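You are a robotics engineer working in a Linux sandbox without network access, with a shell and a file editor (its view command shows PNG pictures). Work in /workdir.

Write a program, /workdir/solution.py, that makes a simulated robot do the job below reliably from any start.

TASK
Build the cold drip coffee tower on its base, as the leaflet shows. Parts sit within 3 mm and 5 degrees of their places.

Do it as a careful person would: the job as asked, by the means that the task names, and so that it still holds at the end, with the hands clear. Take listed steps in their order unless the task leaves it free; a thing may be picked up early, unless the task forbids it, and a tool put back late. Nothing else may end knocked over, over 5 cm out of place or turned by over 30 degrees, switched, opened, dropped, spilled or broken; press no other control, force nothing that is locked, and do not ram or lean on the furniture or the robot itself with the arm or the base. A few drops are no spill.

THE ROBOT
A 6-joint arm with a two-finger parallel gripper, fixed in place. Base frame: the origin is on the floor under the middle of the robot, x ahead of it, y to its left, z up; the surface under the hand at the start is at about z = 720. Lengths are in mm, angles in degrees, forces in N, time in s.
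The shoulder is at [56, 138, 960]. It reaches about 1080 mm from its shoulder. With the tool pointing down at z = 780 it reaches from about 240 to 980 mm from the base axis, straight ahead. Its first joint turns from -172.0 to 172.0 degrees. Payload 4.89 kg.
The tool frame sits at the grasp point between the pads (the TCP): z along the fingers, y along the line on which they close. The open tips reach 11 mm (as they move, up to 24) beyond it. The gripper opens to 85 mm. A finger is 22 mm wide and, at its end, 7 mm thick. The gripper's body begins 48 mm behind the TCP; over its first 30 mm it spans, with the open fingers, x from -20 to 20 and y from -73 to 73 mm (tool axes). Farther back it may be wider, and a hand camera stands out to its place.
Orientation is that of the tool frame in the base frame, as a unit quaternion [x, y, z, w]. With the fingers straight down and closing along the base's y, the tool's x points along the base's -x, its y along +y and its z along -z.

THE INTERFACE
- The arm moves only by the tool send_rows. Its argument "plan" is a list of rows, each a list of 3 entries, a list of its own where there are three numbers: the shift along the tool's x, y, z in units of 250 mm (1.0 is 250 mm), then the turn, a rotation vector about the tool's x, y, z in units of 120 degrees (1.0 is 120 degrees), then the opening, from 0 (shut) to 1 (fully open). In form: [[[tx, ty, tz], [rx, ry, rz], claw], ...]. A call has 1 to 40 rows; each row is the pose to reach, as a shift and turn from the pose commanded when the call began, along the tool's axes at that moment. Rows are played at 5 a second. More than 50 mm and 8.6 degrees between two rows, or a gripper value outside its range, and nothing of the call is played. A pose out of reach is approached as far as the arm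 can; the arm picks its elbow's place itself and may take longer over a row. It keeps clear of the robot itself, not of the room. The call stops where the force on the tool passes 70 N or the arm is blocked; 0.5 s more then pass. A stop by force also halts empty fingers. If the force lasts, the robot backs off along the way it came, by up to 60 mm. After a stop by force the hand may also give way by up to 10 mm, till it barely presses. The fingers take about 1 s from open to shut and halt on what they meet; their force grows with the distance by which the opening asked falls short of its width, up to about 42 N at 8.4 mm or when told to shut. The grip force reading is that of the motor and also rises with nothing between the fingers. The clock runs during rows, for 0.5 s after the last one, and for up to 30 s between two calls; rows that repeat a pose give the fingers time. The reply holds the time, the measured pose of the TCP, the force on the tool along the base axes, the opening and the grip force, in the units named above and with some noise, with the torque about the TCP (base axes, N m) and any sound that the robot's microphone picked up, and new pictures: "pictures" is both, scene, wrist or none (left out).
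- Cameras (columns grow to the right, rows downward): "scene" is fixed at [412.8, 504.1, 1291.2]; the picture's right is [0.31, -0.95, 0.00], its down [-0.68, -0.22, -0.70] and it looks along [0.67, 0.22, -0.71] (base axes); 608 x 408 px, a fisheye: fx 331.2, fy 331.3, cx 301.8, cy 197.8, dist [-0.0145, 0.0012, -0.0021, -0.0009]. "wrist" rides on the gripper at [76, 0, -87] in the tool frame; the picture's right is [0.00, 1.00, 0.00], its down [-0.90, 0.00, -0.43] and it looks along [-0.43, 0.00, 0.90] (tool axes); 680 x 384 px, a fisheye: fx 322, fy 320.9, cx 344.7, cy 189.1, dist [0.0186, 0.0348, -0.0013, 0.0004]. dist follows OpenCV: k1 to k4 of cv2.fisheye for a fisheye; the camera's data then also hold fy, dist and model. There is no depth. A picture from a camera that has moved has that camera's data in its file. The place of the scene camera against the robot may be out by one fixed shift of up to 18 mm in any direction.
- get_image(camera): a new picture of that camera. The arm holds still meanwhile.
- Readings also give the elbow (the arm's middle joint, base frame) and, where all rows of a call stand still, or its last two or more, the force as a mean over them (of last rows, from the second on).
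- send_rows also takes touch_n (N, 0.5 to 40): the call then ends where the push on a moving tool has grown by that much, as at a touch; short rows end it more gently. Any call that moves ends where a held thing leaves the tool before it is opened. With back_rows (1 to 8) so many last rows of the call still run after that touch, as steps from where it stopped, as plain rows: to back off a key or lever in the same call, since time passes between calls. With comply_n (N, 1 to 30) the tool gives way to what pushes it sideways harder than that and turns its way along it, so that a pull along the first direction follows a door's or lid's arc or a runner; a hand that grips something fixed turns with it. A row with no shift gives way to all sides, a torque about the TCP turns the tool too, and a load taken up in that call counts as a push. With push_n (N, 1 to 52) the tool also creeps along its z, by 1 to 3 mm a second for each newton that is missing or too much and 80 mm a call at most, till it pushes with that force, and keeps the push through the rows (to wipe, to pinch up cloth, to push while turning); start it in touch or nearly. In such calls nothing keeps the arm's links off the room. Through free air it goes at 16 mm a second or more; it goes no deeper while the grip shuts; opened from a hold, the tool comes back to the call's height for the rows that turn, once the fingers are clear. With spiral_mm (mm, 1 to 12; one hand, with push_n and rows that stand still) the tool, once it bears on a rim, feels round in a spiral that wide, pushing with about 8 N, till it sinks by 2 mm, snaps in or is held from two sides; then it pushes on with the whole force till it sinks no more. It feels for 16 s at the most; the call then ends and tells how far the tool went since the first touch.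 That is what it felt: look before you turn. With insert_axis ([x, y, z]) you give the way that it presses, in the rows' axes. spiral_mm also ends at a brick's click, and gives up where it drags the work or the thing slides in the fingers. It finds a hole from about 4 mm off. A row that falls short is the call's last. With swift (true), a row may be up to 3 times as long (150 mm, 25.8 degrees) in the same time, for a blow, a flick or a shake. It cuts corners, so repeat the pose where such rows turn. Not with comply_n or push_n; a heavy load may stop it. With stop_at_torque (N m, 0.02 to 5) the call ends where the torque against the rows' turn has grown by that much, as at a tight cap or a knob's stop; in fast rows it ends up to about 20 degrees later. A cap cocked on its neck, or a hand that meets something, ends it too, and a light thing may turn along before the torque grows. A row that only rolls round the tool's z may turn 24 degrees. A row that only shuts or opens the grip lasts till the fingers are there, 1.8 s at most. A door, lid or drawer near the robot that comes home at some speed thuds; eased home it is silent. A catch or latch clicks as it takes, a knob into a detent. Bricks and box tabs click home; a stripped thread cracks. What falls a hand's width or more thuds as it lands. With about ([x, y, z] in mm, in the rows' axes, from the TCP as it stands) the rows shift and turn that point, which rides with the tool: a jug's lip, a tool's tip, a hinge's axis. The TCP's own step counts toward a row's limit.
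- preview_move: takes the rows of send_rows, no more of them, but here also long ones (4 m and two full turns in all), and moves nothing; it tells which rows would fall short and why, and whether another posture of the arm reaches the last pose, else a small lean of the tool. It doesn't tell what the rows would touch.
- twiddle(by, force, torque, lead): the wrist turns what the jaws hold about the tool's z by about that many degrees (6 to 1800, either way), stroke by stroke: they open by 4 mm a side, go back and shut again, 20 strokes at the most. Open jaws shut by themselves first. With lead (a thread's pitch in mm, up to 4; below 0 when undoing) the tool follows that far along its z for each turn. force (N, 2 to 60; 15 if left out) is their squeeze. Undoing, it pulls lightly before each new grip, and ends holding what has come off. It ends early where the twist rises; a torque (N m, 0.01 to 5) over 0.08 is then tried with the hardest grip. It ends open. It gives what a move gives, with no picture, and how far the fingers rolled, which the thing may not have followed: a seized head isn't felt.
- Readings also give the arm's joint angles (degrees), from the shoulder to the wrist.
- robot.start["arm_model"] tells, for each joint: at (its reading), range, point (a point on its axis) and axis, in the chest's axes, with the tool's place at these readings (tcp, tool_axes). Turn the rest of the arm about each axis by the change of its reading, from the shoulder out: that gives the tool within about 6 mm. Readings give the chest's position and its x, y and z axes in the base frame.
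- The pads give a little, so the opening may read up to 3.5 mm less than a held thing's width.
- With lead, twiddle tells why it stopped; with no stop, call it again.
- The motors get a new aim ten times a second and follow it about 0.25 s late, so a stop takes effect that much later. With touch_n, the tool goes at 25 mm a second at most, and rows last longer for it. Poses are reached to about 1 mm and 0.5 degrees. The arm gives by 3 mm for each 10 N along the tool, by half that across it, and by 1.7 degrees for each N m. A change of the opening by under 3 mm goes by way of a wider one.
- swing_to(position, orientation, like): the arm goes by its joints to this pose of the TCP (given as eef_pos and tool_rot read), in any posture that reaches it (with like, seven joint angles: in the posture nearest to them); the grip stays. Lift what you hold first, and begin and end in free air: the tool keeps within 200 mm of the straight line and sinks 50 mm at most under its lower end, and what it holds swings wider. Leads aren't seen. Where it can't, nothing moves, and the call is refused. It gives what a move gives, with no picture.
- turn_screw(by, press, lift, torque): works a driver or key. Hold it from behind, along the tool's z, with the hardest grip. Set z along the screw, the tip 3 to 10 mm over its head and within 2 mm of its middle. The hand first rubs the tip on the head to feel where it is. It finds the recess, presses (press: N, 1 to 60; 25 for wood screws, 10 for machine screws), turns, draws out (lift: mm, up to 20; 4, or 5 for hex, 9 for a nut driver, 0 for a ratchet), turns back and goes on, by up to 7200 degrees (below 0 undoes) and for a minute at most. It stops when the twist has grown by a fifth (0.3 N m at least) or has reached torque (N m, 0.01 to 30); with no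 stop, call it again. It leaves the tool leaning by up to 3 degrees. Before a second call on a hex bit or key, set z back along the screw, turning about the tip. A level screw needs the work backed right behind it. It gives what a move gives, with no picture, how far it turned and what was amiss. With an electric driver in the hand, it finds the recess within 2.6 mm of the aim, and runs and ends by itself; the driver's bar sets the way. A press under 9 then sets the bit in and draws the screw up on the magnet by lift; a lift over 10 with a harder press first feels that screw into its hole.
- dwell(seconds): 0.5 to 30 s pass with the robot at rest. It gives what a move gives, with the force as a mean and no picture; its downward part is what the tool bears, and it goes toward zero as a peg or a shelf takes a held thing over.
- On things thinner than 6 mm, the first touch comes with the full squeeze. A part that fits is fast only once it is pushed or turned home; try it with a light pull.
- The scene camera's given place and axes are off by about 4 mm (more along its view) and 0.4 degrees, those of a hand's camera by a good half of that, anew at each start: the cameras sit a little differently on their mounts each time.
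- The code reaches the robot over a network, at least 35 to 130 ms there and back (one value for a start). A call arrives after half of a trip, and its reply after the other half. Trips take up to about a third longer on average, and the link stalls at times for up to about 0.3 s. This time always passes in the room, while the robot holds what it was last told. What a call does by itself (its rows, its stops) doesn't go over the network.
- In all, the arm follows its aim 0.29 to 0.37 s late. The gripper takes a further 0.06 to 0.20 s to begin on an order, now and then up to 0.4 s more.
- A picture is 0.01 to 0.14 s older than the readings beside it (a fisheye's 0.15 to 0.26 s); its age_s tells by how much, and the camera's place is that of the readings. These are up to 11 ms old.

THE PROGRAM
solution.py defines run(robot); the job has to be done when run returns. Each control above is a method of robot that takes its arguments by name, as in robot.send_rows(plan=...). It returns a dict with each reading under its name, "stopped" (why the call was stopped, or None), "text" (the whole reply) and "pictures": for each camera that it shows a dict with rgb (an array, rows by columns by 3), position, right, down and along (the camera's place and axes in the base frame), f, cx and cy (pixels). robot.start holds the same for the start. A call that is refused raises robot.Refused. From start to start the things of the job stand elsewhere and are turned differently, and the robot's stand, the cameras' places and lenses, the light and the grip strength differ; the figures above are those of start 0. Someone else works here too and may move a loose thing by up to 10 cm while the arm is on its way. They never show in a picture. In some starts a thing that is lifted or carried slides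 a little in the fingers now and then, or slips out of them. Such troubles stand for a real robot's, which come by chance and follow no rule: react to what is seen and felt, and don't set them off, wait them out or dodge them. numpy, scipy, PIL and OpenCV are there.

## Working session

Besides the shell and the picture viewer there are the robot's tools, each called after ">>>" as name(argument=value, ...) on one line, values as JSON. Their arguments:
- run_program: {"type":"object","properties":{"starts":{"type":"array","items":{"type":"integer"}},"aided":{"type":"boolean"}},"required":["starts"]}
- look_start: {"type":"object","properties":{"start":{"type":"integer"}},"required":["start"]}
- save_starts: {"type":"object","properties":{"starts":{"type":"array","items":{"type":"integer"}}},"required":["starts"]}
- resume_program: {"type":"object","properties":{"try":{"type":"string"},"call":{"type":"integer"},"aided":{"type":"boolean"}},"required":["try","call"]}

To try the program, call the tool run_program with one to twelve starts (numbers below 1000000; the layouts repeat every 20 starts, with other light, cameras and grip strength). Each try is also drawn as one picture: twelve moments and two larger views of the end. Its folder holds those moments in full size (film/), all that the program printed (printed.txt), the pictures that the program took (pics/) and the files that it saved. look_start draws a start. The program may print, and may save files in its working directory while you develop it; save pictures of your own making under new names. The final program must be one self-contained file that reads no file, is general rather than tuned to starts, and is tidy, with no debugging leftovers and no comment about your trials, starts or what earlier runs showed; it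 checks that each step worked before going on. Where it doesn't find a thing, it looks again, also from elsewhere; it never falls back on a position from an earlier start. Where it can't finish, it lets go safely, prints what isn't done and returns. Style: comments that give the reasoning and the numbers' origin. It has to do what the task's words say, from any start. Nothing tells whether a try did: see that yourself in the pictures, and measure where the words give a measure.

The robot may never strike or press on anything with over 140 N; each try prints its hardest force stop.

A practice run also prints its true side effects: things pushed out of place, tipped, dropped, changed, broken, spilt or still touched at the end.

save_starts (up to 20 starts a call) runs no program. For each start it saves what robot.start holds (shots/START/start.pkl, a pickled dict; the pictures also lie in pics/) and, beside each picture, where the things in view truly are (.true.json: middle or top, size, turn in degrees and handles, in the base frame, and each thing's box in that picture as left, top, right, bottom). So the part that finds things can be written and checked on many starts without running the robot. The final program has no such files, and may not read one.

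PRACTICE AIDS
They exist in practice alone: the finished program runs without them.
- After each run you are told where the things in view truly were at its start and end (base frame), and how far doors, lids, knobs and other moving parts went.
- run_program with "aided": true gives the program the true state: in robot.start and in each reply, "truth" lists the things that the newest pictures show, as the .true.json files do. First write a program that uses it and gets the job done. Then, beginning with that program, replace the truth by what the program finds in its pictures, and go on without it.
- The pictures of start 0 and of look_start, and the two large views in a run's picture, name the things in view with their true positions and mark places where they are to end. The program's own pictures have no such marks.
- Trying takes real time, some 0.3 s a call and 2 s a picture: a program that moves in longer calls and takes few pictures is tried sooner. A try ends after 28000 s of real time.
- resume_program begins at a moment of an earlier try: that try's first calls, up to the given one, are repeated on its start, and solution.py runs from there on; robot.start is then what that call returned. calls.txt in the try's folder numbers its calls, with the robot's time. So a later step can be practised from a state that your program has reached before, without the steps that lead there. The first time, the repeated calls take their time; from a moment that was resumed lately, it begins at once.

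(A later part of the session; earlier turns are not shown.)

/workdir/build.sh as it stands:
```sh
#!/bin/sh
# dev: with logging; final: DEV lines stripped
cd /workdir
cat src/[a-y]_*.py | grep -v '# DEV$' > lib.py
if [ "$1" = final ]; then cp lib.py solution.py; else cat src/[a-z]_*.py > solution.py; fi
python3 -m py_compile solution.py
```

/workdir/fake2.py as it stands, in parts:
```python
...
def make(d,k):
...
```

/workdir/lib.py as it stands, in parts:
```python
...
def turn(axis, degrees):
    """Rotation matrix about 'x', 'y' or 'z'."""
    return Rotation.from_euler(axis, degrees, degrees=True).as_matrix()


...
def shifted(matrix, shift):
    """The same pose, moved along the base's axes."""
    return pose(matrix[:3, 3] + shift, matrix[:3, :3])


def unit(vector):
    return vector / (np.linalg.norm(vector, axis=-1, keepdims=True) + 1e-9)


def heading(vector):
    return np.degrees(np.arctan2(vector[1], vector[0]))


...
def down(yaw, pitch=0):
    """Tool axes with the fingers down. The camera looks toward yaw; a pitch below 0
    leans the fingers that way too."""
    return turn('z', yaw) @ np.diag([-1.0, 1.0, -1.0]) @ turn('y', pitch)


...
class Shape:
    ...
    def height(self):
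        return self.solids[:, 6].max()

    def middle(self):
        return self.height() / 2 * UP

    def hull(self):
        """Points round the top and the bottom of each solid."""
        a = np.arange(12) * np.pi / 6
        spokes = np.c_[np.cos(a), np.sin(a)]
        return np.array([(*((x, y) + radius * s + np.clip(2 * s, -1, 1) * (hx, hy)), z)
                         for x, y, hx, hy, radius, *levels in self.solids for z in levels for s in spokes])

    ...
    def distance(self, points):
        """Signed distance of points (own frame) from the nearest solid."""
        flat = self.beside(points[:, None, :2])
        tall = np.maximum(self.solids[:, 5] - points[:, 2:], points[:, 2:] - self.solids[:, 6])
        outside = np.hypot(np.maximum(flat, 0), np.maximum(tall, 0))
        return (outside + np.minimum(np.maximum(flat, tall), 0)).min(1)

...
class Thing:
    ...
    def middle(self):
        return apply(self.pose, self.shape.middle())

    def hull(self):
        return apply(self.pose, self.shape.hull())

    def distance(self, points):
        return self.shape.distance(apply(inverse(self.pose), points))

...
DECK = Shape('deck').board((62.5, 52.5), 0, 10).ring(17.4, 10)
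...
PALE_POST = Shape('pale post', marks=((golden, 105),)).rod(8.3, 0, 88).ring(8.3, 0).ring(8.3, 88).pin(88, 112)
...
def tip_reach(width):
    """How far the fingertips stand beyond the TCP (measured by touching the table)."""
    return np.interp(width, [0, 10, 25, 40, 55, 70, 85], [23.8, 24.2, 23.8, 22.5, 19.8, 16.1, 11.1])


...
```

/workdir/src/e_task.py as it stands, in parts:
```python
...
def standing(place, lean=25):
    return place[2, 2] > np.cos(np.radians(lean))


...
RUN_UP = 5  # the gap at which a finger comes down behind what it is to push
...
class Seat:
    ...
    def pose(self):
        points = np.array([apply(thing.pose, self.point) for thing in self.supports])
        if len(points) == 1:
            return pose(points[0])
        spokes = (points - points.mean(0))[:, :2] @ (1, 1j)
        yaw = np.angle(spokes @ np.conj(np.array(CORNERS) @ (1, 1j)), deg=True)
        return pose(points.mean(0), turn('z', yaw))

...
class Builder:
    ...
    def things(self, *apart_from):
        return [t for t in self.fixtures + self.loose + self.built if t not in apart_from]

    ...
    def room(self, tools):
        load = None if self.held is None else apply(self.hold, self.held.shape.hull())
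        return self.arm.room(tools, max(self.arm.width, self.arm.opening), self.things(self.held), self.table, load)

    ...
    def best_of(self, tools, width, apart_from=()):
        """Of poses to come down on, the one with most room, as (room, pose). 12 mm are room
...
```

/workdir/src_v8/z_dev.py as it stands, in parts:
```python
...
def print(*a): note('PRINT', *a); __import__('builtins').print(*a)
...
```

```bash
cd /workdir && cat > t61.py <<'E'
from fake2 import *
b=make('runs/022_start123',5); part=[t for t in b.loose if t.shape is PALE_POST and not standing(t.pose)][0]
b.loose=[t for t in b.loose if t is part or t.shape is DECK or t.distance(part.hull()).min()>90]
length=95
way = unit(part.pose[:3, 2] * (1, 1, 0))
shifts = np.linspace(0 * way, (length + RUN_UP) * way, length // 4)
x, y, _ = part.middle() - (part.shape.height() / 2 + 11.5 + RUN_UP) * way
for pitch, aside, yaw in product((0,-8,8, -16, 16, -26, 26,-38,38), (0,6,-6), heading(way) + np.array([90, -90])):
    tip = (x, y, b.table + 2 + 11 * np.sin(np.radians(abs(pitch)))) + turn('z', yaw)[:, 0] * aside
    tool=pose(tip, down(yaw, pitch)) @ pose((0, 0, -tip_reach(0)))
    tools=[shifted(tool,s) for s in shifts[::2]]
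    r=sorted((round(b.arm.room(tools,0,[t],-1e9),1),t.shape.name) for t in b.things(part))[:3]
    print(pitch,aside,round(yaw),r,round(b.arm.room(tools,0,[],b.table),1), round(b.best_of([tool],0,[part])[0],1))
E
python3 t61.py | sed 's/np.float64//g'; grep -n "def best_of" -A22 src/e_task.py; grep -n "def hand_spheres" -B3 -A22 src/*.py | cut -d- -f3- | head -50
```

```text
0 0 -44 [((-14.0), 'pale post'), ((-2.5), 'base'), ((-0.5), 'dark post')] 43.0 1.1
0 0 -224 [((-20.8), 'pale post'), ((-7.0), 'pale post'), ((-2.5), 'base')] 43.0 4.0
0 6 -44 [((-19.9), 'pale post'), ((-6.0), 'base'), ((-4.5), 'pale post')] 43.0 -0.1
0 6 -224 [((-25.1), 'pale post'), ((-6.6), 'pale post'), ((3.3), 'base')] 43.0 4.1
0 -6 -44 [((-8.1), 'pale post'), ((-6.3), 'dark post'), ((-0.5), 'dark post')] 43.0 -4.4
0 -6 -224 [((-19.9), 'pale post'), ((-6.0), 'base'), ((-5.9), 'pale post')] 43.0 -0.1
-8 0 -44 [((-19.8), 'dark post'), ((-13.3), 'dark post'), ((-2.5), 'base')] 43.3 -17.3
-8 0 -224 [((-31.9), 'pale post'), ((-14.4), 'pale post'), ((-4.1), 'base')] 43.3 -6.9
-8 6 -44 [((-14.6), 'dark post'), ((-8.6), 'dark post'), ((-5.1), 'base')] 43.3 -12.5
-8 6 -224 [((-26.4), 'pale post'), ((-10.0), 'pale post'), ((-2.8), 'cork ring')] 43.3 -1.1
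-8 -6 -44 [((-23.8), 'dark post'), ((-17.4), 'dark post'), ((3.4), 'base')] 43.3 -21.2
-8 -6 -224 [((-37.0), 'pale post'), ((-18.3), 'pale post'), ((-6.1), 'base')] 43.3 -12.5
8 0 -44 [((-31.9), 'pale post'), ((-14.4), 'pale post'), ((-4.1), 'base')] 43.3 -6.9
8 0 -224 [((-16.7), 'pale post'), ((-5.5), 'pale post'), ((-2.5), 'base')] 43.3 4.0
8 6 -44 [((-37.0), 'pale post'), ((-18.3), 'pale post'), ((-6.1), 'base')] 43.3 -12.5
8 6 -224 [((-15.6), 'pale post'), ((-8.2), 'pale post'), ((3.4), 'base')] 43.3 4.2
8 -6 -44 [((-26.4), 'pale post'), ((-10.0), 'pale post'), ((1.6), 'base')] 43.3 -1.1
8 -6 -224 [((-18.7), 'pale post'), ((-5.1), 'base'), ((-2.4), 'pale post')] 43.3 3.9
-16 0 -44 [((-36.7), 'dark post'), ((-24.2), 'dark post'), ((-2.2), 'base')] 42.5 -28.8
-16 0 -224 [((-43.4), 'pale post'), ((-24.3), 'pale post'), ((-15.6), 'cork ring')] 42.5 -18.4
-16 6 -44 [((-31.0), 'dark post'), ((-21.3), 'dark post'), ((-7.5), 'base')] 42.5 -26.0
-16 6 -224 [((-43.3), 'pale post'), ((-22.2), 'pale post'), ((-15.6), 'cork ring')] 42.5 -13.2
-16 -6 -44 [((-36.8), 'dark post'), ((-25.3), 'dark post'), ((3.8), 'base')] 42.5 -28.9
-16 -6 -224 [((-40.1), 'pale post'), ((-25.0), 'pale post'), ((-21.1), 'pale post')] 42.5 -22.3
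16 0 -44 [((-43.4), 'pale post'), ((-24.3), 'pale post'), ((-4.5), 'base')] 42.5 -18.4
16 0 -224 [((-17.4), 'pale post'), ((-5.9), 'pale post'), ((-2.2), 'base')] 42.5 4.1
16 6 -44 [((-40.1), 'pale post'), ((-25.0), 'pale post'), ((-6.5), 'base')] 42.5 -22.3
16 6 -224 [((-17.5), 'pale post'), ((-4.6), 'pale post'), ((3.8), 'base')] 42.5 4.2
16 -6 -44 [((-43.3), 'pale post'), ((-22.2), 'pale post'), ((0.2), 'base')] 42.5 -13.2
16 -6 -224 [((-15.4), 'pale post'), ((-7.5), 'base'), ((-5.9), 'pale post')] 42.5 3.9
-26 0 -44 [((-27.6), 'dark post'), ((-22.4), 'dark post'), ((-1.5), 'base')] 40.1 -23.6
-26 0 -224 [((-30.7), 'pale post'), ((-26.9), 'pale post'), ((-25.6), 'pale post')] 40.1 -21.0
-26 6 -44 [((-33.5), 'dark post'), ((-24.8), 'dark post'), ((-7.1), 'base')] 40.1 -27.5
-26 6 -224 [((-31.6), 'pale post'), ((-30.2), 'cork ring'), ((-25.9), 'catch glass')] 40.1 -23.0
-26 -6 -44 [((-28.4), 'dark post'), ((-18.5), 'dark post'), ((4.5), 'base')] 40.1 -22.9
-26 -6 -224 [((-36.7), 'pale post'), ((-26.1), 'pale post'), ((-21.3), 'pale post')] 40.1 -16.4
26 0 -44 [((-26.9), 'pale post'), ((-25.6), 'pale post'), ((-5.6), 'base')] 40.1 -21.0
26 0 -224 [((-4.7), 'pale post'), ((-1.5), 'base'), ((2.7), 'dark post')] 40.1 3.8
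26 6 -44 [((-26.1), 'pale post'), ((-21.3), 'pale post'), ((-9.8), 'cork ring')] 40.1 -16.4
26 6 -224 [((-2.7), 'dark post'), ((-0.5), 'pale post'), ((1.7), 'dark post')] 40.1 -1.6
26 -6 -44 [((-31.6), 'pale post'), ((-23.5), 'pale post'), ((-4.8), 'cork ring')] 40.1 -23.0
26 -6 -224 [((-8.0), 'pale post'), ((-7.1), 'base'), ((4.2), 'deck')] 40.1 4.2
-38 0 -44 [((-30.8), 'dark post'), ((-21.1), 'dark post'), ((-0.3), 'base')] 27.9 -24.1
-38 0 -224 [((-36.2), 'pale post'), ((-27.6), 'cork ring'), ((-21.5), 'catch glass')] 27.9 -6.7
-38 6 -44 [((-34.2), 'dark post'), ((-20.9), 'dark post'), ((-4.7), 'base')] 27.9 -25.2
-38 6 -224 [((-38.3), 'pale post'), ((-29.5), 'cork ring'), ((-21.8), 'pale post')] 27.9 -12.3
-38 -6 -44 [((-30.0), 'dark post'), ((-23.7), 'dark post'), ((5.7), 'base')] 27.9 -27.7
-38 -6 -224 [((-30.2), 'pale post'), ((-24.4), 'cork ring'), ((-21.4), 'pale post')] 27.9 -7.2
38 0 -44 [((-20.8), 'cork ring'), ((-20.5), 'pale post'), ((-19.8), 'pale post')] 35.0 -6.7
38 0 -224 [((-24.3), 'dark post'), ((-18.5), 'dark post'), ((-0.3), 'base')] 35.0 -22.4
38 6 -44 [((-25.0), 'pale post'), ((-24.4), 'cork ring'), ((-21.4), 'pale post')] 35.0 -7.2
38 6 -224 [((-30.0), 'dark post'), ((-23.7), 'dark post'), ((5.7), 'base')] 35.0 -27.7
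38 -6 -44 [((-21.8), 'pale post'), ((-18.7), 'pale post'), ((-18.3), 'cork ring')] 35.0 -12.3
38 -6 -224 [((-20.7), 'dark post'), ((-17.0), 'dark post'), ((-4.7), 'base')] 35.0 -19.1
600:    def best_of(self, tools, width, apart_from=()):
601-        """Of poses to come down on, the one with most room, as (room, pose). 12 mm are room
602-        enough; then the one with the wrist nearest to the middle of its roll is best. Reach is
603-        kept spare for the corrections that closer looks will bring."""
604-        tools = sorted(tools, key=lambda t: abs(self.arm.stance(t)[6]))
605-        best = (-np.inf, tools[0])
606-        for tool in tools:
607-            for heights in (0, HOVER), np.arange(0, HOVER + FINE, FINE):  # the ends alone rule most out
608-                way = [shifted(tool, height * UP) for height in heights]
609-                gap = self.arm.room(way, width, self.things(*apart_from), self.table, spare=5)
610-                if gap <= best[0] + 1:
611-                    break
612-            else:
613-                best = gap, tool
614-            if gap >= 12:
615-                break
616-        return best
617-
618-    def plan(self, part, seat):
619-        """The first way to take a part that has 5 mm of room both there and at its seat, or
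620-        else the one that has most."""
621-        best = Plan(0, None, None, None)
622-        ways = grips(part, self.table) if standing(seat.pose) else flat_grips(part)
MAST = (-260, -55)  # from the shoulder: where preview_move finds the robot's body behind the elbow


src/d_arm.py:12:def hand_spheres(width):
    """The hand as spheres (x, y, z, radius) in the tool frame; the fingers as bare points."""
    tip, pad = tip_reach(width), width / 2
    half = [(x, pad + out, tip - back, 0) for x in (-11, 0, 11)
            for out, back in ((0, 0), (7, 0), (0, 13), (11.5, 13), (11.5, 26), (11.5, 40))]
    half += [(x, pad + 19, tip - 55, 14) for x in (-5, 5)]
    half += [(0, 22, -70, 22), (0, 38 + width / 5, -70, 22)]
    middle = [(0, 0, -70, 22), (0, 0, -112, 46), (0, 0, -155, 48), (45, 0, -110, 28), (78, 0, -102, 32)]
    return np.array(half + [(x, -y, z, r) for x, y, z, r in half] + middle)


class Arm:
    """Moves the hand, and tells where it has room to."""

    def __init__(self, robot):
        self.robot, self.reply = robot, robot.start
        self.aim = self.tool  # the pose last commanded, from which rows count
        self.opening = 85
        self.shoulder = np.add(robot.start['chest position'], robot.start['arm_model']['point'][0])

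    @property
    def tool(self):
        return reading_pose(self.reply)
```

```bash
cd /workdir && mkdir -p src_push && cp src/* src_push/ && cp src_v8/* src/ && ./build.sh final && wc solution.py && awk 'length>120' solution.py | wc -l; grep -nE "DEV|note\(|keep\(|STATE|truth|open\(|pickle" solution.py; python3 -m pyflakes solution.py 2>&1 | head; cp solution.py final_b.py; sed -n 1,60p solution.py
```

```text
 1742 11568 89783 solution.py
0
python3.13: No module named pyflakes
"""Build the cold drip tower, in the leaflet's order, with the wrist camera and touch.

Lengths are in mm and angles in degrees. A pose is a 4x4 matrix in the base frame.
A part's own frame has its origin in the middle of its foot and z up its axis.
"""
from collections import namedtuple
from contextlib import suppress
from itertools import dropwhile, islice, product

import cv2
import numpy as np
from scipy.fft import fft2, ifft2
from scipy.spatial.transform import Rotation

UP = np.array([0.0, 0.0, 1.0])


# ---------------------------------------------------------------- poses

def turn(axis, degrees):
    """Rotation matrix about 'x', 'y' or 'z'."""
    return Rotation.from_euler(axis, degrees, degrees=True).as_matrix()


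def spin(vector):
    """Rotation matrix of a rotation vector."""
    return Rotation.from_rotvec(vector, degrees=True).as_matrix()


def rotvec(matrix):
    return Rotation.from_matrix(matrix[:3, :3]).as_rotvec(degrees=True)


def pose(position=(0, 0, 0), rotation=np.eye(3)):
    matrix = np.eye(4)
    matrix[:3, :3], matrix[:3, 3] = rotation, position
    return matrix


def inverse(matrix):
    return pose(-matrix[:3, :3].T @ matrix[:3, 3], matrix[:3, :3].T)


def apply(matrix, points):
    return np.asarray(points, float) @ matrix[:3, :3].T + matrix[:3, 3]


def shifted(matrix, shift):
    """The same pose, moved along the base's axes."""
    return pose(matrix[:3, 3] + shift, matrix[:3, :3])


def unit(vector):
    return vector / (np.linalg.norm(vector, axis=-1, keepdims=True) + 1e-9)


def heading(vector):
    return np.degrees(np.arctan2(vector[1], vector[0]))
```

>>> run_program(starts=[156,157,158,159,160,161,162,163,164,165,166,172])

```text
start 156: the program ran to its end; ended at 1134 s after 627 calls; force stops 0; side effects: none; picture: runs/023_start156/film.png
truly, at the start (base frame, mm): tower base middle [720.0, 321.0, 737.0], turned -48.0 degrees; pale post middle [452.0, 342.0, 786.0], turned -41.0 degrees; pale post middle [526.0, 348.0, 786.0], turned -41.0 degrees; pale post middle [520.0, 421.0, 786.0], turned -41.0 degrees; pale post middle [593.0, 427.0, 786.0], turned -41.0 degrees; holed deck middle [779.0, 458.0, 737.0], turned -45.0 degrees; dark post middle [492.0, 308.0, 786.0], turned -41.0 degrees; dark post middle [486.0, 381.0, 786.0], turned -41.0 degrees; dark post middle [559.0, 387.0, 786.0], turned -41.0 degrees; dark post middle [554.0, 461.0, 786.0], turned -41.0 degrees; holed deck middle [890.0, 348.0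, 737.0], turned -45.0 degrees; catch glass middle [712.0, 83.0, 753.0], turned -37.0 degrees; cork ring middle [824.0, 12.0, 727.0], turned 115.0 degrees; coffee chamber middle [667.0, 165.0, 758.0], turned -137.0 degrees; drip spreader middle [604.0, 268.0, 740.0], turned -25.0 degrees; water reservoir middle [982.0, 206.0, 757.0], turned 9.0 degrees
truly, at the end (base frame, mm): tower base middle [720.0, 321.0, 737.0], turned -48.0 degrees; pale post middle [723.0, 258.0, 797.0], turned -37.0 degrees; pale post middle [716.0, 385.0, 797.0], turned -30.0 degrees; pale post middle [657.0, 332.0, 797.0], turned -30.0 degrees; holed deck middle [720.0, 321.0, 834.0], turned -48.0 degrees; dark post middle [716.0, 386.0, 895.0], turned -45.0 degrees; dark post middle [723.0, 258.0, 896.0], turned -60.0 degrees; dark post middle [784.0, 311.0, 896.0], turned -44.0 degrees; dark post middle [657.0, 332.0, 895.0], turned -60.0 degrees; holed deck middle [720.0, 322.0, 944.0], turned 132.0 degrees; catch glass middle [720.0, 320.0, 767.0], turned -23.0 degrees; coffee chamber middle [720.0, 321.0, 863.0], turned -122.0 degrees; drip spreader middle [719.0, 320.0, 894.0], turned -24.0 degrees; water reservoir middle [720.0, 321.0, 974.0], turned 25.0 degrees; drip valve middle [719.0, 320.0, 967.0], turned -108.0 degrees; walnut lid middle [720.0, 321.0, 1020.0], turned -145.0 degrees
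pale post: it slipped out of the fingers; trying again
pale post: it is not seen on its seat; trying again
The tower is built.

start 157: the program ran to its end; ended at 991 s after 562 calls; force stops 0; side effects: none; picture: runs/023_start157/film.png
truly, at the start (base frame, mm): tower base middle [735.0, 283.0, 737.0], turned -45.0 degrees; pale post middle [489.0, 401.0, 786.0], turned -47.0 degrees; pale post middle [563.0, 399.0, 786.0], turned -47.0 degrees; pale post middle [565.0, 472.0, 786.0], turned -47.0 degrees; pale post middle [639.0, 470.0, 786.0], turned -47.0 degrees; holed deck middle [796.0, 432.0, 737.0], turned -46.0 degrees; dark post middle [525.0, 363.0, 786.0], turned -47.0 degrees; dark post middle [527.0, 437.0, 786.0], turned -47.0 degrees; dark post middle [601.0, 434.0, 786.0], turned -47.0 degrees; dark post middle [603.0, 508.0, 786.0], turned -47.0 degrees; holed deck middle [905.0, 320.0, 737.0], turned -46.0 degrees; catch glass middle [719.0, 28.0, 753.0], turned 67.0 degrees; cork ring middle [849.0, 17.0, 727.0], turned 69.0 degrees; coffee chamber middle [668.0, 401.0, 758.0], turned 35.0 degrees; drip spreader middle [575.0, 277.0, 740.0], turned -78.0 degrees; water reservoir middle [555.0, 141.0, 757.0], turned -84.0 degrees
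truly, at the end (base frame, mm): tower base middle [735.0, 283.0, 737.0], turned -45.0 degrees; pale post middle [742.0, 219.0, 797.0], turned -45.0 degrees; pale post middle [672.0, 290.0, 797.0], turned -30.0 degrees; pale post middle [799.0, 275.0, 797.0], turned -30.0 degrees; holed deck middle [735.0, 284.0, 834.0], turned -45.0 degrees; dark post middle [671.0, 289.0, 895.0], turned -60.0 degrees; dark post middle [742.0, 219.0, 895.0], turned -75.0 degrees; dark post middle [728.0, 347.0, 895.0], turned -61.0 degrees; dark post middle [799.0, 275.0, 895.0], turned -60.0 degrees; holed deck middle [734.0, 283.0, 944.0], turned 135.0 degrees; catch glass middle [735.0, 282.0, 767.0], turned 96.0 degrees; cork ring middle [735.0, 281.0, 801.0], turned 98.0 degrees; coffee chamber middle [736.0, 284.0, 863.0], turned 50.0 degrees; drip spreader middle [736.0, 284.0, 894.0], turned -78.0 degrees; water reservoir middle [735.0, 282.0, 974.0], turned -70.0 degrees; walnut lid middle [735.0, 282.0, 1019.0], turned -36.0 degrees
The tower is built.

start 158: the program ran to its end; ended at 853 s after 507 calls; force stops 0; side effects: none; picture: runs/023_start158/film.png
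truly, at the start (base frame, mm): tower base middle [629.0, 247.0, 737.0], turned -45.0 degrees; pale post middle [410.0, 369.0, 786.0], turned -41.0 degrees; pale post middle [483.0, 374.0, 786.0], turned -41.0 degrees; pale post middle [479.0, 447.0, 786.0], turned -41.0 degrees; pale post middle [552.0, 452.0, 786.0], turned -41.0 degrees; holed deck middle [687.0, 384.0, 737.0], turned -42.0 degrees; dark post middle [449.0, 335.0, 786.0], turned -41.0 degrees; dark post middle [444.0, 408.0, 786.0], turned -41.0 degrees; dark post middle [518.0, 413.0, 786.0], turned -41.0 degrees; dark post middle [513.0, 486.0, 786.0], turned -41.0 degrees; holed deck middle [803.0, 280.0, 737.0], turned -42.0 degrees; catch glass middle [911.0, 172.0, 753.0], turned -62.0 degrees; cork ring middle [596.0, 35.0, 727.0], turned -159.0 degrees; coffee chamber middle [422.0, 125.0, 758.0], turned -83.0 degrees; drip spreader middle [555.0, 336.0, 740.0], turned -50.0 degrees; water reservoir middle [690.0, 89.0, 757.0], turned -113.0 degrees
truly, at the end (base frame, mm): tower base middle [629.0, 247.0, 737.0], turned -45.0 degrees; pale post middle [622.0, 311.0, 797.0], turned -30.0 degrees; pale post middle [566.0, 255.0, 797.0], turned -30.0 degrees; holed deck middle [629.0, 248.0, 834.0], turned -45.0 degrees; dark post middle [566.0, 255.0, 895.0], turned -45.0 degrees; dark post middle [636.0, 184.0, 895.0], turned -78.0 degrees; dark post middle [693.0, 241.0, 895.0], turned -60.0 degrees; dark post middle [622.0, 311.0, 895.0], turned -60.0 degrees; holed deck middle [630.0, 247.0, 944.0], turned -45.0 degrees; catch glass middle [630.0, 247.0, 767.0], turned -44.0 degrees; coffee chamber middle [629.0, 248.0, 863.0], turned -68.0 degrees; drip spreader middle [629.0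, 249.0, 894.0], turned -5.0 degrees; water reservoir middle [631.0, 248.0, 974.0], turned -98.0 degrees; drip valve middle [630.0, 248.0, 966.0], turned 93.0 degrees; walnut lid middle [630.0, 248.0, 1019.0], turned 74.0 degrees; shelf rest middle [745.0, 332.0, 726.0], turned -42.0 degrees
The tower is built.

start 159: the program ran to its end; ended at 924 s after 540 calls; force stops 0; side effects: none; picture: runs/023_start159/film.png
truly, at the start (base frame, mm): tower base middle [636.0, 227.0, 737.0], turned 20.0 degrees; pale post middle [417.0, 406.0, 786.0], turned -37.0 degrees; pale post middle [490.0, 417.0, 786.0], turned -37.0 degrees; pale post middle [479.0, 490.0, 786.0], turned -37.0 degrees; pale post middle [552.0, 501.0, 786.0], turned -37.0 degrees; holed deck middle [687.0, 416.0, 737.0], turned -45.0 degrees; dark post middle [459.0, 376.0, 786.0], turned -37.0 degrees; dark post middle [448.0, 448.0, 786.0], turned -37.0 degrees; dark post middle [521.0, 459.0, 786.0], turned -37.0 degrees; dark post middle [510.0, 532.0, 786.0], turned -37.0 degrees; holed deck middle [798.0, 305.0, 737.0], turned -45.0 degrees; catch glass middle [714.0, 39.0, 753.0], turned -23.0 degrees; cork ring middle [555.0, 10.0, 727.0], turned 37.0 degrees; coffee chamber middle [486.0, 126.0, 758.0], turned -48.0 degrees; drip spreader middle [433.0, 279.0, 740.0], turned -56.0 degrees; water reservoir middle [898.0, 176.0, 757.0], turned 124.0 degrees
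truly, at the end (base frame, mm): tower base middle [636.0, 227.0, 737.0], turned 20.0 degrees; pale post middle [575.0, 247.0, 797.0], turned -30.0 degrees; pale post middle [602.0, 172.0, 797.0], turned -45.0 degrees; pale post middle [669.0, 282.0, 797.0], turned -30.0 degrees; holed deck middle [636.0, 227.0, 834.0], turned -160.0 degrees; dark post middle [575.0, 248.0, 895.0], turned -45.0 degrees; dark post middle [696.0, 207.0, 896.0], turned -75.0 degrees; dark post middle [670.0, 283.0, 896.0], turned -61.0 degrees; dark post middle [602.0, 172.0, 895.0], turned -76.0 degrees; holed deck middle [636.0, 228.0, 944.0], turned 20.0 degrees; catch glass middle [637.0, 227.0, 767.0], turned 6.0 degrees; coffee chamber middle [637.0, 227.0, 863.0], turned -33.0 degrees; drip spreader middle [636.0, 226.0, 894.0], turned -57.0 degrees; water reservoir middle [637.0, 228.0, 974.0], turned 139.0 degrees; drip valve middle [637.0, 228.0, 966.0], turned 117.0 degrees; walnut lid middle [637.0, 228.0, 1019.0], turned 28.0 degrees
The tower is built.

start 160: the program ran to its end; ended at 915 s after 538 calls; force stops 0; side effects: none; picture: runs/023_start160/film.png
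truly, at the start (base frame, mm): tower base middle [628.0, 375.0, 737.0], turned -37.0 degrees; pale post middle [415.0, 553.0, 786.0], turned -53.0 degrees; pale post middle [488.0, 544.0, 786.0], turned -53.0 degrees; pale post middle [498.0, 617.0, 786.0], turned -53.0 degrees; pale post middle [571.0, 607.0, 786.0], turned -53.0 degrees; holed deck middle [678.0, 532.0, 737.0], turned -44.0 degrees; dark post middle [447.0, 512.0, 786.0], turned -53.0 degrees; dark post middle [457.0, 585.0, 786.0], turned -53.0 degrees; dark post middle [529.0, 575.0, 786.0], turned -53.0 degrees; dark post middle [539.0, 648.0, 786.0], turned -53.0 degrees; holed deck middle [790.0, 423.0, 737.0], turned -44.0 degrees; catch glass middle [859.0, 235.0, 753.0], turned -143.0 degrees; cork ring middle [732.0, 255.0, 727.0], turned -16.0 degrees; coffee chamber middle [423.0, 340.0, 758.0], turned 53.0 degrees; drip spreader middle [562.0, 492.0, 740.0], turned 39.0 degrees; water reservoir middle [652.0, 153.0, 757.0], turned 75.0 degrees
truly, at the end (base frame, mm): tower base middle [628.0, 375.0, 737.0], turned -37.0 degrees; pale post middle [644.0, 313.0, 797.0], turned -109.0 degrees; pale post middle [565.0, 373.0, 797.0], turned -105.0 degrees; pale post middle [692.0, 377.0, 797.0], turned -120.0 degrees; holed deck middle [628.0, 375.0, 834.0], turned -37.0 degrees; dark post middle [644.0, 314.0, 896.0], turned -75.0 degrees; dark post middle [565.0, 373.0, 895.0], turned -60.0 degrees; dark post middle [693.0, 377.0, 896.0], turned -75.0 degrees; dark post middle [612.0, 437.0, 895.0], turned -60.0 degrees; holed deck middle [628.0, 375.0, 944.0], turned -37.0 degrees; catch glass middle [629.0, 375.0, 767.0], turned -129.0 degrees; cork ring middle [630.0, 376.0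, 801.0], turned -17.0 degrees; coffee chamber middle [629.0, 374.0, 863.0], turned 38.0 degrees; drip spreader middle [629.0, 373.0, 894.0], turned 69.0 degrees; water reservoir middle [628.0, 375.0, 974.0], turned 90.0 degrees; drip valve middle [628.0, 376.0, 966.0], turned 77.0 degrees
The tower is built.

start 161: the program ran to its end; ended at 936 s after 530 calls; force stops 0; side effects: none; picture: runs/023_start161/film.png
truly, at the start (base frame, mm): tower base middle [541.0, 278.0, 737.0], turned -42.0 degrees; pale post middle [275.0, 303.0, 786.0], turned -50.0 degrees; pale post middle [348.0, 296.0, 786.0], turned -50.0 degrees; pale post middle [355.0, 369.0, 786.0], turned -50.0 degrees; pale post middle [429.0, 362.0, 786.0], turned -50.0 degrees; holed deck middle [617.0, 416.0, 737.0], turned -45.0 degrees; dark post middle [308.0, 263.0, 786.0], turned -50.0 degrees; dark post middle [315.0, 336.0, 786.0], turned -50.0 degrees; dark post middle [388.0, 329.0, 786.0], turned -50.0 degrees; dark post middle [395.0, 402.0, 786.0], turned -50.0 degrees; holed deck middle [727.0, 305.0, 737.0], turned -45.0 degrees; catch glass middle [552.0, 91.0, 753.0], turned 47.0 degrees; cork ring middle [658.0, 45.0, 727.0], turned 125.0 degrees; coffee chamber middle [489.0, 141.0, 758.0], turned 24.0 degrees; drip spreader middle [294.0, 412.0, 740.0], turned 144.0 degrees; water reservoir middle [623.0, 178.0, 757.0], turned 128.0 degrees
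truly, at the end (base frame, mm): tower base middle [541.0, 278.0, 737.0], turned -42.0 degrees; pale post middle [531.0, 342.0, 797.0], turned -30.0 degrees; pale post middle [478.0, 282.0, 797.0], turned -30.0 degrees; pale post middle [605.0, 274.0, 797.0], turned -30.0 degrees; holed deck middle [542.0, 279.0, 834.0], turned -43.0 degrees; dark post middle [478.0, 282.0, 896.0], turned -60.0 degrees; dark post middle [551.0, 215.0, 895.0], turned -75.0 degrees; dark post middle [605.0, 274.0, 895.0], turned -60.0 degrees; dark post middle [531.0, 342.0, 896.0], turned -60.0 degrees; holed deck middle [542.0, 278.0, 944.0], turned -43.0 degrees; coffee chamber middle [541.0, 278.0, 863.0], turned 39.0 degrees; water reservoir middle [542.0, 278.0, 974.0], turned 38.0 degrees; drip valve middle [541.0, 277.0, 967.0], turned 94.0 degrees; walnut lid middle [542.0, 277.0, 1020.0], turned -103.0 degrees; shelf rest middle [672.0, 361.0, 726.0], turned -45.0 degrees; peg board middle [373.0, 350.0, 736.0], turned -50.0 degrees
The tower is built.

start 162: the program ran to its end; ended at 1130 s after 649 calls; force stops 0; side effects: none; picture: runs/023_start162/film.png
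truly, at the start (base frame, mm): tower base middle [532.0, 341.0, 737.0], turned -63.0 degrees; pale post middle [317.0, 450.0, 786.0], turned -46.0 degrees; pale post middle [390.0, 449.0, 786.0], turned -46.0 degrees; pale post middle [392.0, 523.0, 786.0], turned -46.0 degrees; pale post middle [465.0, 521.0, 786.0], turned -46.0 degrees; holed deck middle [617.0, 486.0, 737.0], turned -45.0 degrees; dark post middle [353.0, 413.0, 786.0], turned -46.0 degrees; dark post middle [354.0, 486.0, 786.0], turned -46.0 degrees; dark post middle [428.0, 485.0, 786.0], turned -46.0 degrees; dark post middle [429.0, 559.0, 786.0], turned -46.0 degrees; holed deck middle [727.0, 376.0, 737.0], turned -45.0 degrees; catch glass middle [392.0, 279.0, 753.0], turned -171.0 degrees; cork ring middle [469.0, 182.0, 727.0], turned -128.0 degrees; coffee chamber middle [296.0, 205.0, 758.0], turned -100.0 degrees; drip spreader middle [583.0, 202.0, 740.0], turned 136.0 degrees; water reservoir middle [768.0, 224.0, 757.0], turned 51.0 degrees
truly, at the end (base frame, mm): tower base middle [532.0, 341.0, 737.0], turned -63.0 degrees; pale post middle [518.0, 279.0, 797.0], turned -120.0 degrees; pale post middle [474.0, 368.0, 797.0], turned -15.0 degrees; pale post middle [591.0, 315.0, 797.0], turned -30.0 degrees; holed deck middle [532.0, 342.0, 834.0], turned -63.0 degrees; dark post middle [474.0, 369.0, 895.0], turned -60.0 degrees; dark post middle [518.0, 279.0, 895.0], turned -76.0 degrees; dark post middle [546.0, 404.0, 895.0], turned -60.0 degrees; dark post middle [591.0, 315.0, 895.0], turned -74.0 degrees; holed deck middle [532.0, 341.0, 944.0], turned -63.0 degrees; catch glass middle [532.0, 342.0, 767.0], turned 67.0 degrees; coffee chamber middle [533.0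, 341.0, 863.0], turned -86.0 degrees; drip spreader middle [532.0, 341.0, 894.0], turned 166.0 degrees; water reservoir middle [532.0, 342.0, 974.0], turned 81.0 degrees; drip valve middle [533.0, 342.0, 966.0], turned 109.0 degrees; walnut lid middle [532.0, 342.0, 1019.0], turned -156.0 degrees
catch glass: it slipped out of the fingers; trying again
catch glass: it is not where it was; trying again
The tower is built.

start 163: the program ran to its end; ended at 943 s after 517 calls; force stops 0; side effects: none; picture: runs/023_start163/film.png
truly, at the start (base frame, mm): tower base middle [645.0, 252.0, 737.0], turned -38.0 degrees; pale post middle [436.0, 331.0, 786.0], turned -45.0 degrees; pale post middle [509.0, 331.0, 786.0], turned -45.0 degrees; pale post middle [509.0, 404.0, 786.0], turned -45.0 degrees; pale post middle [583.0, 404.0, 786.0], turned -45.0 degrees; holed deck middle [723.0, 380.0, 737.0], turned -45.0 degrees; dark post middle [472.0, 294.0, 786.0], turned -45.0 degrees; dark post middle [472.0, 368.0, 786.0], turned -45.0 degrees; dark post middle [546.0, 368.0, 786.0], turned -45.0 degrees; dark post middle [546.0, 441.0, 786.0], turned -45.0 degrees; holed deck middle [833.0, 270.0, 737.0], turned -45.0 degrees; catch glass middle [711.0, -74.0, 753.0], turned -163.0 degrees; cork ring middle [791.0, 166.0, 727.0], turned 136.0 degrees; coffee chamber middle [549.0, 135.0, 758.0], turned 122.0 degrees; drip spreader middle [426.0, 409.0, 740.0], turned 133.0 degrees; water reservoir middle [687.0, 102.0, 757.0], turned 137.0 degrees
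truly, at the end (base frame, mm): tower base middle [645.0, 252.0, 737.0], turned -38.0 degrees; pale post middle [630.0, 314.0, 797.0], turned -30.0 degrees; pale post middle [580.0, 251.0, 797.0], turned -30.0 degrees; pale post middle [709.0, 253.0, 797.0], turned -30.0 degrees; holed deck middle [644.0, 252.0, 834.0], turned 142.0 degrees; dark post middle [630.0, 314.0, 895.0], turned -45.0 degrees; dark post middle [709.0, 253.0, 895.0], turned -60.0 degrees; dark post middle [580.0, 251.0, 895.0], turned -60.0 degrees; holed deck middle [644.0, 252.0, 944.0], turned -38.0 degrees; catch glass middle [645.0, 252.0, 767.0], turned -133.0 degrees; coffee chamber middle [645.0, 252.0, 863.0], turned 137.0 degrees; drip spreader middle [644.0, 251.0, 894.0], turned 148.0 degrees; water reservoir middle [644.0, 252.0, 974.0], turned 167.0 degrees; drip valve middle [645.0, 252.0, 966.0], turned -176.0 degrees; walnut lid middle [644.0, 252.0, 1019.0], turned -157.0 degrees; shelf rest middle [778.0, 325.0, 726.0], turned -45.0 degrees
The tower is built.

start 164: the program ran to its end; ended at 908 s after 534 calls; force stops 0; side effects: none; picture: runs/023_start164/film.png
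truly, at the start (base frame, mm): tower base middle [558.0, 256.0, 737.0], turned -36.0 degrees; pale post middle [283.0, 430.0, 786.0], turned -42.0 degrees; pale post middle [356.0, 434.0, 786.0], turned -42.0 degrees; pale post middle [352.0, 508.0, 786.0], turned -42.0 degrees; pale post middle [425.0, 512.0, 786.0], turned -42.0 degrees; holed deck middle [571.0, 458.0, 737.0], turned -46.0 degrees; dark post middle [321.0, 395.0, 786.0], turned -42.0 degrees; dark post middle [317.0, 469.0, 786.0], turned -42.0 degrees; dark post middle [391.0, 473.0, 786.0], turned -42.0 degrees; dark post middle [387.0, 546.0, 786.0], turned -42.0 degrees; holed deck middle [679.0, 346.0, 737.0], turned -46.0 degrees; catch glass middle [421.0, 315.0, 753.0], turned -74.0 degrees; cork ring middle [663.0, 173.0, 727.0], turned -47.0 degrees; coffee chamber middle [587.0, 92.0, 758.0], turned -169.0 degrees; drip spreader middle [449.0, 420.0, 740.0], turned -42.0 degrees; water reservoir middle [772.0, 206.0, 757.0], turned 82.0 degrees
truly, at the end (base frame, mm): tower base middle [558.0, 256.0, 737.0], turned -36.0 degrees; pale post middle [575.0, 194.0, 797.0], turned -45.0 degrees; pale post middle [494.0, 253.0, 797.0], turned -30.0 degrees; pale post middle [622.0, 258.0, 797.0], turned -30.0 degrees; holed deck middle [559.0, 256.0, 834.0], turned 143.0 degrees; dark post middle [574.0, 194.0, 896.0], turned -75.0 degrees; dark post middle [495.0, 252.0, 896.0], turned -75.0 degrees; dark post middle [622.0, 258.0, 895.0], turned -75.0 degrees; dark post middle [541.0, 318.0, 895.0], turned -75.0 degrees; holed deck middle [558.0, 255.0, 944.0], turned 144.0 degrees; catch glass middle [558.0, 255.0, 767.0], turned -89.0 degrees; cork ring middle [558.0, 255.0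, 801.0], turned -32.0 degrees; coffee chamber middle [559.0, 256.0, 863.0], turned -154.0 degrees; drip spreader middle [558.0, 256.0, 894.0], turned -42.0 degrees; water reservoir middle [558.0, 255.0, 974.0], turned 97.0 degrees; drip valve middle [557.0, 255.0, 966.0], turned 95.0 degrees
The tower is built.

start 165: the program ran to its end; ended at 925 s after 526 calls; force stops 0; side effects: none; picture: runs/023_start165/film.png
truly, at the start (base frame, mm): tower base middle [633.0, 156.0, 737.0], turned -39.0 degrees; pale post middle [400.0, 296.0, 786.0], turned -45.0 degrees; pale post middle [474.0, 296.0, 786.0], turned -45.0 degrees; pale post middle [474.0, 369.0, 786.0], turned -45.0 degrees; pale post middle [547.0, 369.0, 786.0], turned -45.0 degrees; holed deck middle [672.0, 348.0, 737.0], turned -51.0 degrees; dark post middle [437.0, 259.0, 786.0], turned -45.0 degrees; dark post middle [437.0, 332.0, 786.0], turned -45.0 degrees; dark post middle [511.0, 332.0, 786.0], turned -45.0 degrees; dark post middle [511.0, 406.0, 786.0], turned -45.0 degrees; holed deck middle [771.0, 227.0, 737.0], turned -51.0 degrees; catch glass middle [779.0, 43.0, 753.0], turned -97.0 degrees; cork ring middle [593.0, -19.0, 727.0], turned 114.0 degrees; coffee chamber middle [476.0, 193.0, 758.0], turned -42.0 degrees; drip spreader middle [499.0, 115.0, 740.0], turned 60.0 degrees; water reservoir middle [632.0, -112.0, 757.0], turned 113.0 degrees
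truly, at the end (base frame, mm): tower base middle [633.0, 156.0, 737.0], turned -39.0 degrees; pale post middle [620.0, 218.0, 797.0], turned -30.0 degrees; pale post middle [569.0, 156.0, 797.0], turned -63.0 degrees; pale post middle [698.0, 155.0, 797.0], turned -35.0 degrees; holed deck middle [634.0, 155.0, 834.0], turned -39.0 degrees; dark post middle [569.0, 155.0, 895.0], turned -60.0 degrees; dark post middle [647.0, 93.0, 895.0], turned -75.0 degrees; dark post middle [698.0, 155.0, 895.0], turned -60.0 degrees; dark post middle [620.0, 219.0, 895.0], turned -60.0 degrees; holed deck middle [633.0, 156.0, 944.0], turned 141.0 degrees; coffee chamber middle [633.0, 156.0, 863.0], turned -42.0 degrees; water reservoir middle [634.0, 156.0, 974.0], turned 143.0 degrees; drip valve middle [634.0, 156.0, 966.0], turned 79.0 degrees; walnut lid middle [633.0, 155.0, 1019.0], turned 169.0 degrees; shelf rest middle [722.0, 287.0, 726.0], turned -51.0 degrees
The tower is built.

start 166: the program ran to its end; ended at 891 s after 530 calls; force stops 0; side effects: none; picture: runs/023_start166/film.png
truly, at the start (base frame, mm): tower base middle [442.0, 223.0, 737.0], turned 44.0 degrees; pale post middle [318.0, 508.0, 786.0], turned -59.0 degrees; pale post middle [390.0, 490.0, 786.0], turned -59.0 degrees; pale post middle [408.0, 561.0, 786.0], turned -59.0 degrees; pale post middle [479.0, 543.0, 786.0], turned -59.0 degrees; holed deck middle [652.0, 522.0, 737.0], turned -45.0 degrees; dark post middle [345.0, 463.0, 786.0], turned -59.0 degrees; dark post middle [363.0, 534.0, 786.0], turned -59.0 degrees; dark post middle [434.0, 516.0, 786.0], turned -59.0 degrees; dark post middle [453.0, 587.0, 786.0], turned -59.0 degrees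; holed deck middle [762.0, 412.0, 737.0], turned -45.0 degrees; catch glass middle [701.0, 291.0, 753.0], turned 93.0 degrees; cork ring middle [626.0, 191.0, 727.0], turned -17.0 degrees; coffee chamber middle [570.0, 113.0, 758.0], turned 49.0 degrees; drip spreader middle [581.0, 722.0, 740.0], turned 145.0 degrees; water reservoir middle [598.0, 351.0, 757.0], turned 0.0 degrees
truly, at the end (base frame, mm): tower base middle [442.0, 223.0, 737.0], turned 44.0 degrees; pale post middle [451.0, 286.0, 797.0], turned -120.0 degrees; pale post middle [506.0, 228.0, 797.0], turned -120.0 degrees; pale post middle [378.0, 217.0, 797.0], turned -120.0 degrees; holed deck middle [443.0, 223.0, 834.0], turned -136.0 degrees; dark post middle [450.0, 286.0, 895.0], turned -91.0 degrees; dark post middle [379.0, 217.0, 895.0], turned -90.0 degrees; dark post middle [507.0, 228.0, 895.0], turned -90.0 degrees; holed deck middle [442.0, 222.0, 944.0], turned -136.0 degrees; catch glass middle [443.0, 221.0, 767.0], turned 93.0 degrees; coffee chamber middle [443.0, 223.0, 863.0], turned 64.0 degrees; water reservoir middle [442.0, 222.0, 974.0], turned 0.0 degrees; drip valve middle [442.0, 221.0, 966.0], turned 78.0 degrees; walnut lid middle [442.0, 222.0, 1019.0], turned 32.0 degrees
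The tower is built.

start 172: the program ran to its end; ended at 875 s after 509 calls; force stops 0; side effects: none; picture: runs/023_start172/film.png
truly, at the start (base frame, mm): tower base middle [518.0, 76.0, 737.0], turned 47.0 degrees; pale post middle [442.0, 387.0, 786.0], turned -57.0 degrees; pale post middle [514.0, 372.0, 786.0], turned -57.0 degrees; pale post middle [529.0, 445.0, 786.0], turned -57.0 degrees; pale post middle [601.0, 430.0, 786.0], turned -57.0 degrees; holed deck middle [723.0, 380.0, 737.0], turned -45.0 degrees; dark post middle [471.0, 344.0, 786.0], turned -57.0 degrees; dark post middle [485.0, 416.0, 786.0], turned -57.0 degrees; dark post middle [557.0, 401.0, 786.0], turned -57.0 degrees; dark post middle [572.0, 473.0, 786.0], turned -57.0 degrees; holed deck middle [833.0, 270.0, 737.0], turned -45.0 degrees; catch glass middle [742.0, 111.0, 753.0], turned 1.0 degrees; cork ring middle [722.0, -65.0, 727.0], turned -29.0 degrees; coffee chamber middle [396.0, 228.0, 758.0], turned 112.0 degrees; drip spreader middle [561.0, 245.0, 740.0], turned -60.0 degrees; water reservoir middle [678.0, 204.0, 757.0], turned -58.0 degrees
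truly, at the end (base frame, mm): tower base middle [518.0, 76.0, 737.0], turned 47.0 degrees; pale post middle [455.0, 67.0, 797.0], turned -51.0 degrees; pale post middle [523.0, 140.0, 797.0], turned -45.0 degrees; holed deck middle [518.0, 76.0, 944.0], turned -133.0 degrees; dark post middle [523.0, 141.0, 896.0], turned -76.0 degrees; dark post middle [455.0, 67.0, 895.0], turned -106.0 degrees; dark post middle [582.0, 85.0, 895.0], turned -90.0 degrees; holed deck middle [518.0, 76.0, 834.0], turned -133.0 degrees; catch glass middle [519.0, 76.0, 767.0], turned 1.0 degrees; coffee chamber middle [518.0, 76.0, 863.0], turned 97.0 degrees; drip spreader middle [519.0, 76.0, 894.0], turned -77.0 degrees; water reservoir middle [518.0, 77.0, 974.0], turned -56.0 degrees; drip valve middle [517.0, 77.0, 967.0], turned 78.0 degrees; walnut lid middle [518.0, 77.0, 1020.0], turned 178.0 degrees
The tower is built.
```

View /workdir/runs/023_start160/film.png

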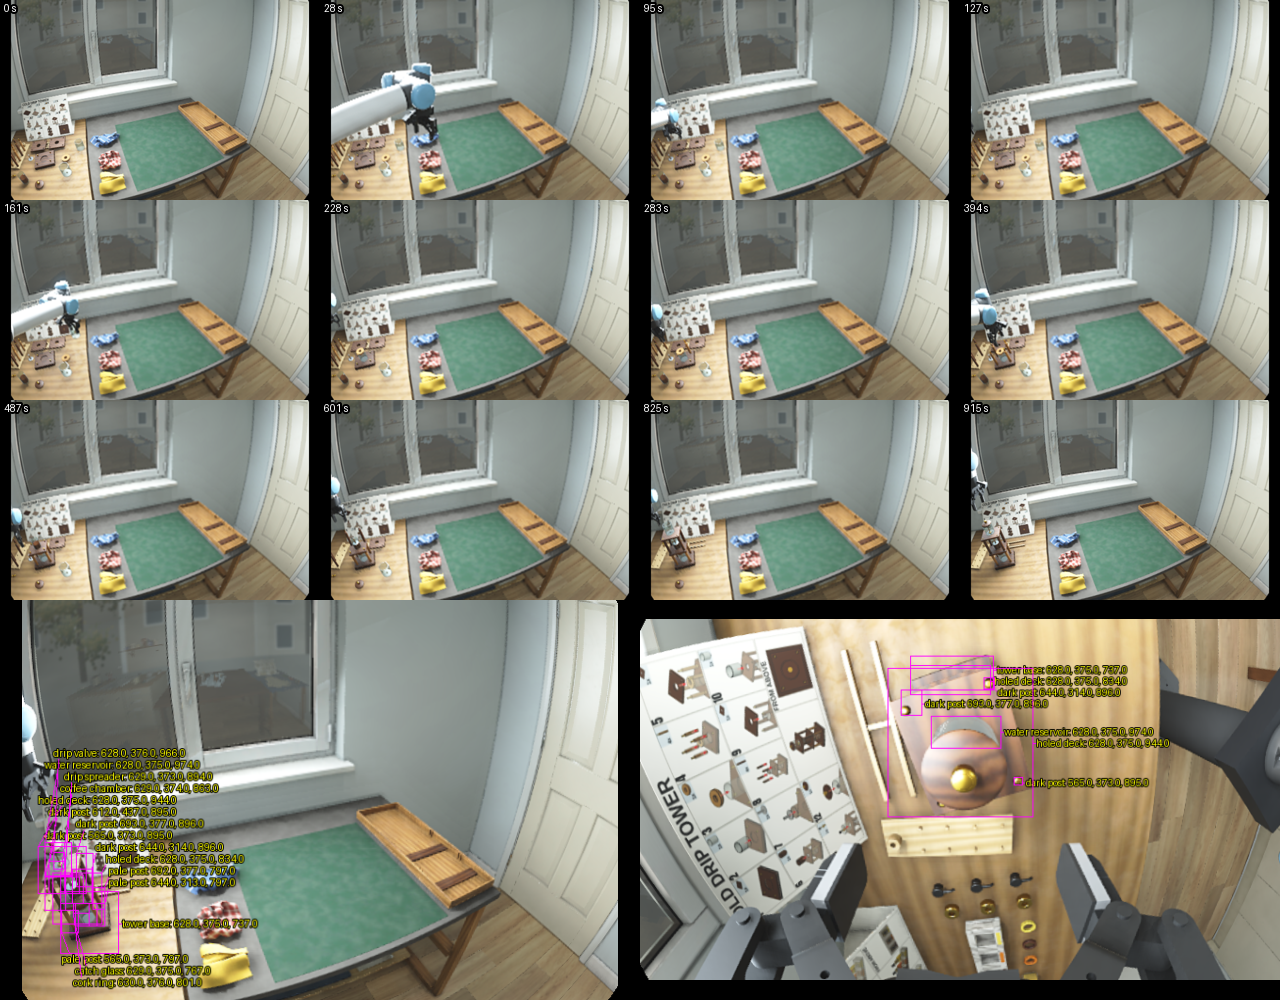

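```bash
cd /workdir; ls runs/023_start160 runs/023_start160/film; ls runs/023_start160/pics | wc -l; cat stats.py | head -40
```

```text
runs/023_start160:
calls.txt
film
film.png
pics
printed.txt
solution.py

runs/023_start160/film:
00_0s.png
01_28s.png
02_95s.png
03_127s.png
04_161s.png
05_228s.png
06_283s.png
07_394s.png
08_487s.png
09_601s.png
10_825s.png
11_915s.png
256
import re,sys,glob,numpy as np
from collections import defaultdict
np.set_printoptions(suppress=True,precision=2,linewidth=200)
num=r'-?\d+\.?\d*'
D=defaultdict(lambda:defaultdict(list))
for d in [x for a in sys.argv[1:] for x in sorted(glob.glob(f'runs/{a}*'))]:
    name=None; seq=[]
    def flush():
        global seq
        if seq:
            S=D[seq[0][0]]; S['n'].append(sum(f==3 for _,f,_ in seq)); S['last'].append(seq[-1][2])
            S['by8'].append(seq[-1][1]==8 and seq[-2][2]>3); S['rim']+=[s for _,f,s in seq[:-1] if s>3]
        seq=[]
    for l in open(d+'/log.txt'):
        m=re.search(r'STEP (\d+) (.*) t ',l)
        if m: flush(); name=m[2]+('2' if m[1]=='13' else '')
        if '] take ' in l: flush()
        m=re.search(rf'down (\d) .* short ({num})',l)
        if m: seq.append((name,int(m[1]),float(m[2])))
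        m=re.search(rf'\] hold ({num}) \[(.*?)\]',l)
        if m: D[name]['hs'].append(float(m[1])); D[name]['hd'].append([float(x) for x in m[2].split()])
        m=re.search(r'\] hold .*ERR \[(.*?)\]',l)
        if m: D[name]['he'].append([float(x) for x in m[1].split()])
    flush()
for k,S in D.items():
    if S['n']: print(f"{k:15s} tries {np.bincount(S['n'])[1:]} by8 {sum(S['by8'])} last {np.mean(S['last']):.2f}±{np.std(S['last']):.2f} max {max(S['last']):.1f} rim {np.median(S['rim']) if S['rim'] else 0:.1f} hold min {min(S['hs']):.2f} mean d {np.mean(S['hd'],0)} rms {np.std(S['hd'],0)}", 'err',np.mean(S['he'],0) if S['he'] else '')
```

```bash
cd /workdir && cat > t62.py <<'E'
import sys,glob,cv2,numpy as np
tiles=[]
for d in sorted(glob.glob(f'runs/{sys.argv[1]}_*')):
    ws=sorted(glob.glob(d+'/pics/*wrist.png'))
    a=cv2.imread(ws[-1])[20:330,170:520]
    s=cv2.imread(sorted(glob.glob(d+'/film/*.png'))[-1]); s=cv2.resize(s,(462,310),interpolation=cv2.INTER_AREA)
    t=np.hstack([a,s]); cv2.putText(t,d.split('start')[1],(5,20),0,.7,(0,0,255),2); tiles.append(cv2.resize(t,None,fx=.8,fy=.8,interpolation=cv2.INTER_AREA))
while len(tiles)%3: tiles.append(tiles[0]*0)
cv2.imwrite('v/a.png',np.vstack([np.hstack(tiles[i:i+3]) for i in range(0,len(tiles),3)]))
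E
python3 t62.py 023
```

```text
(no output)
```

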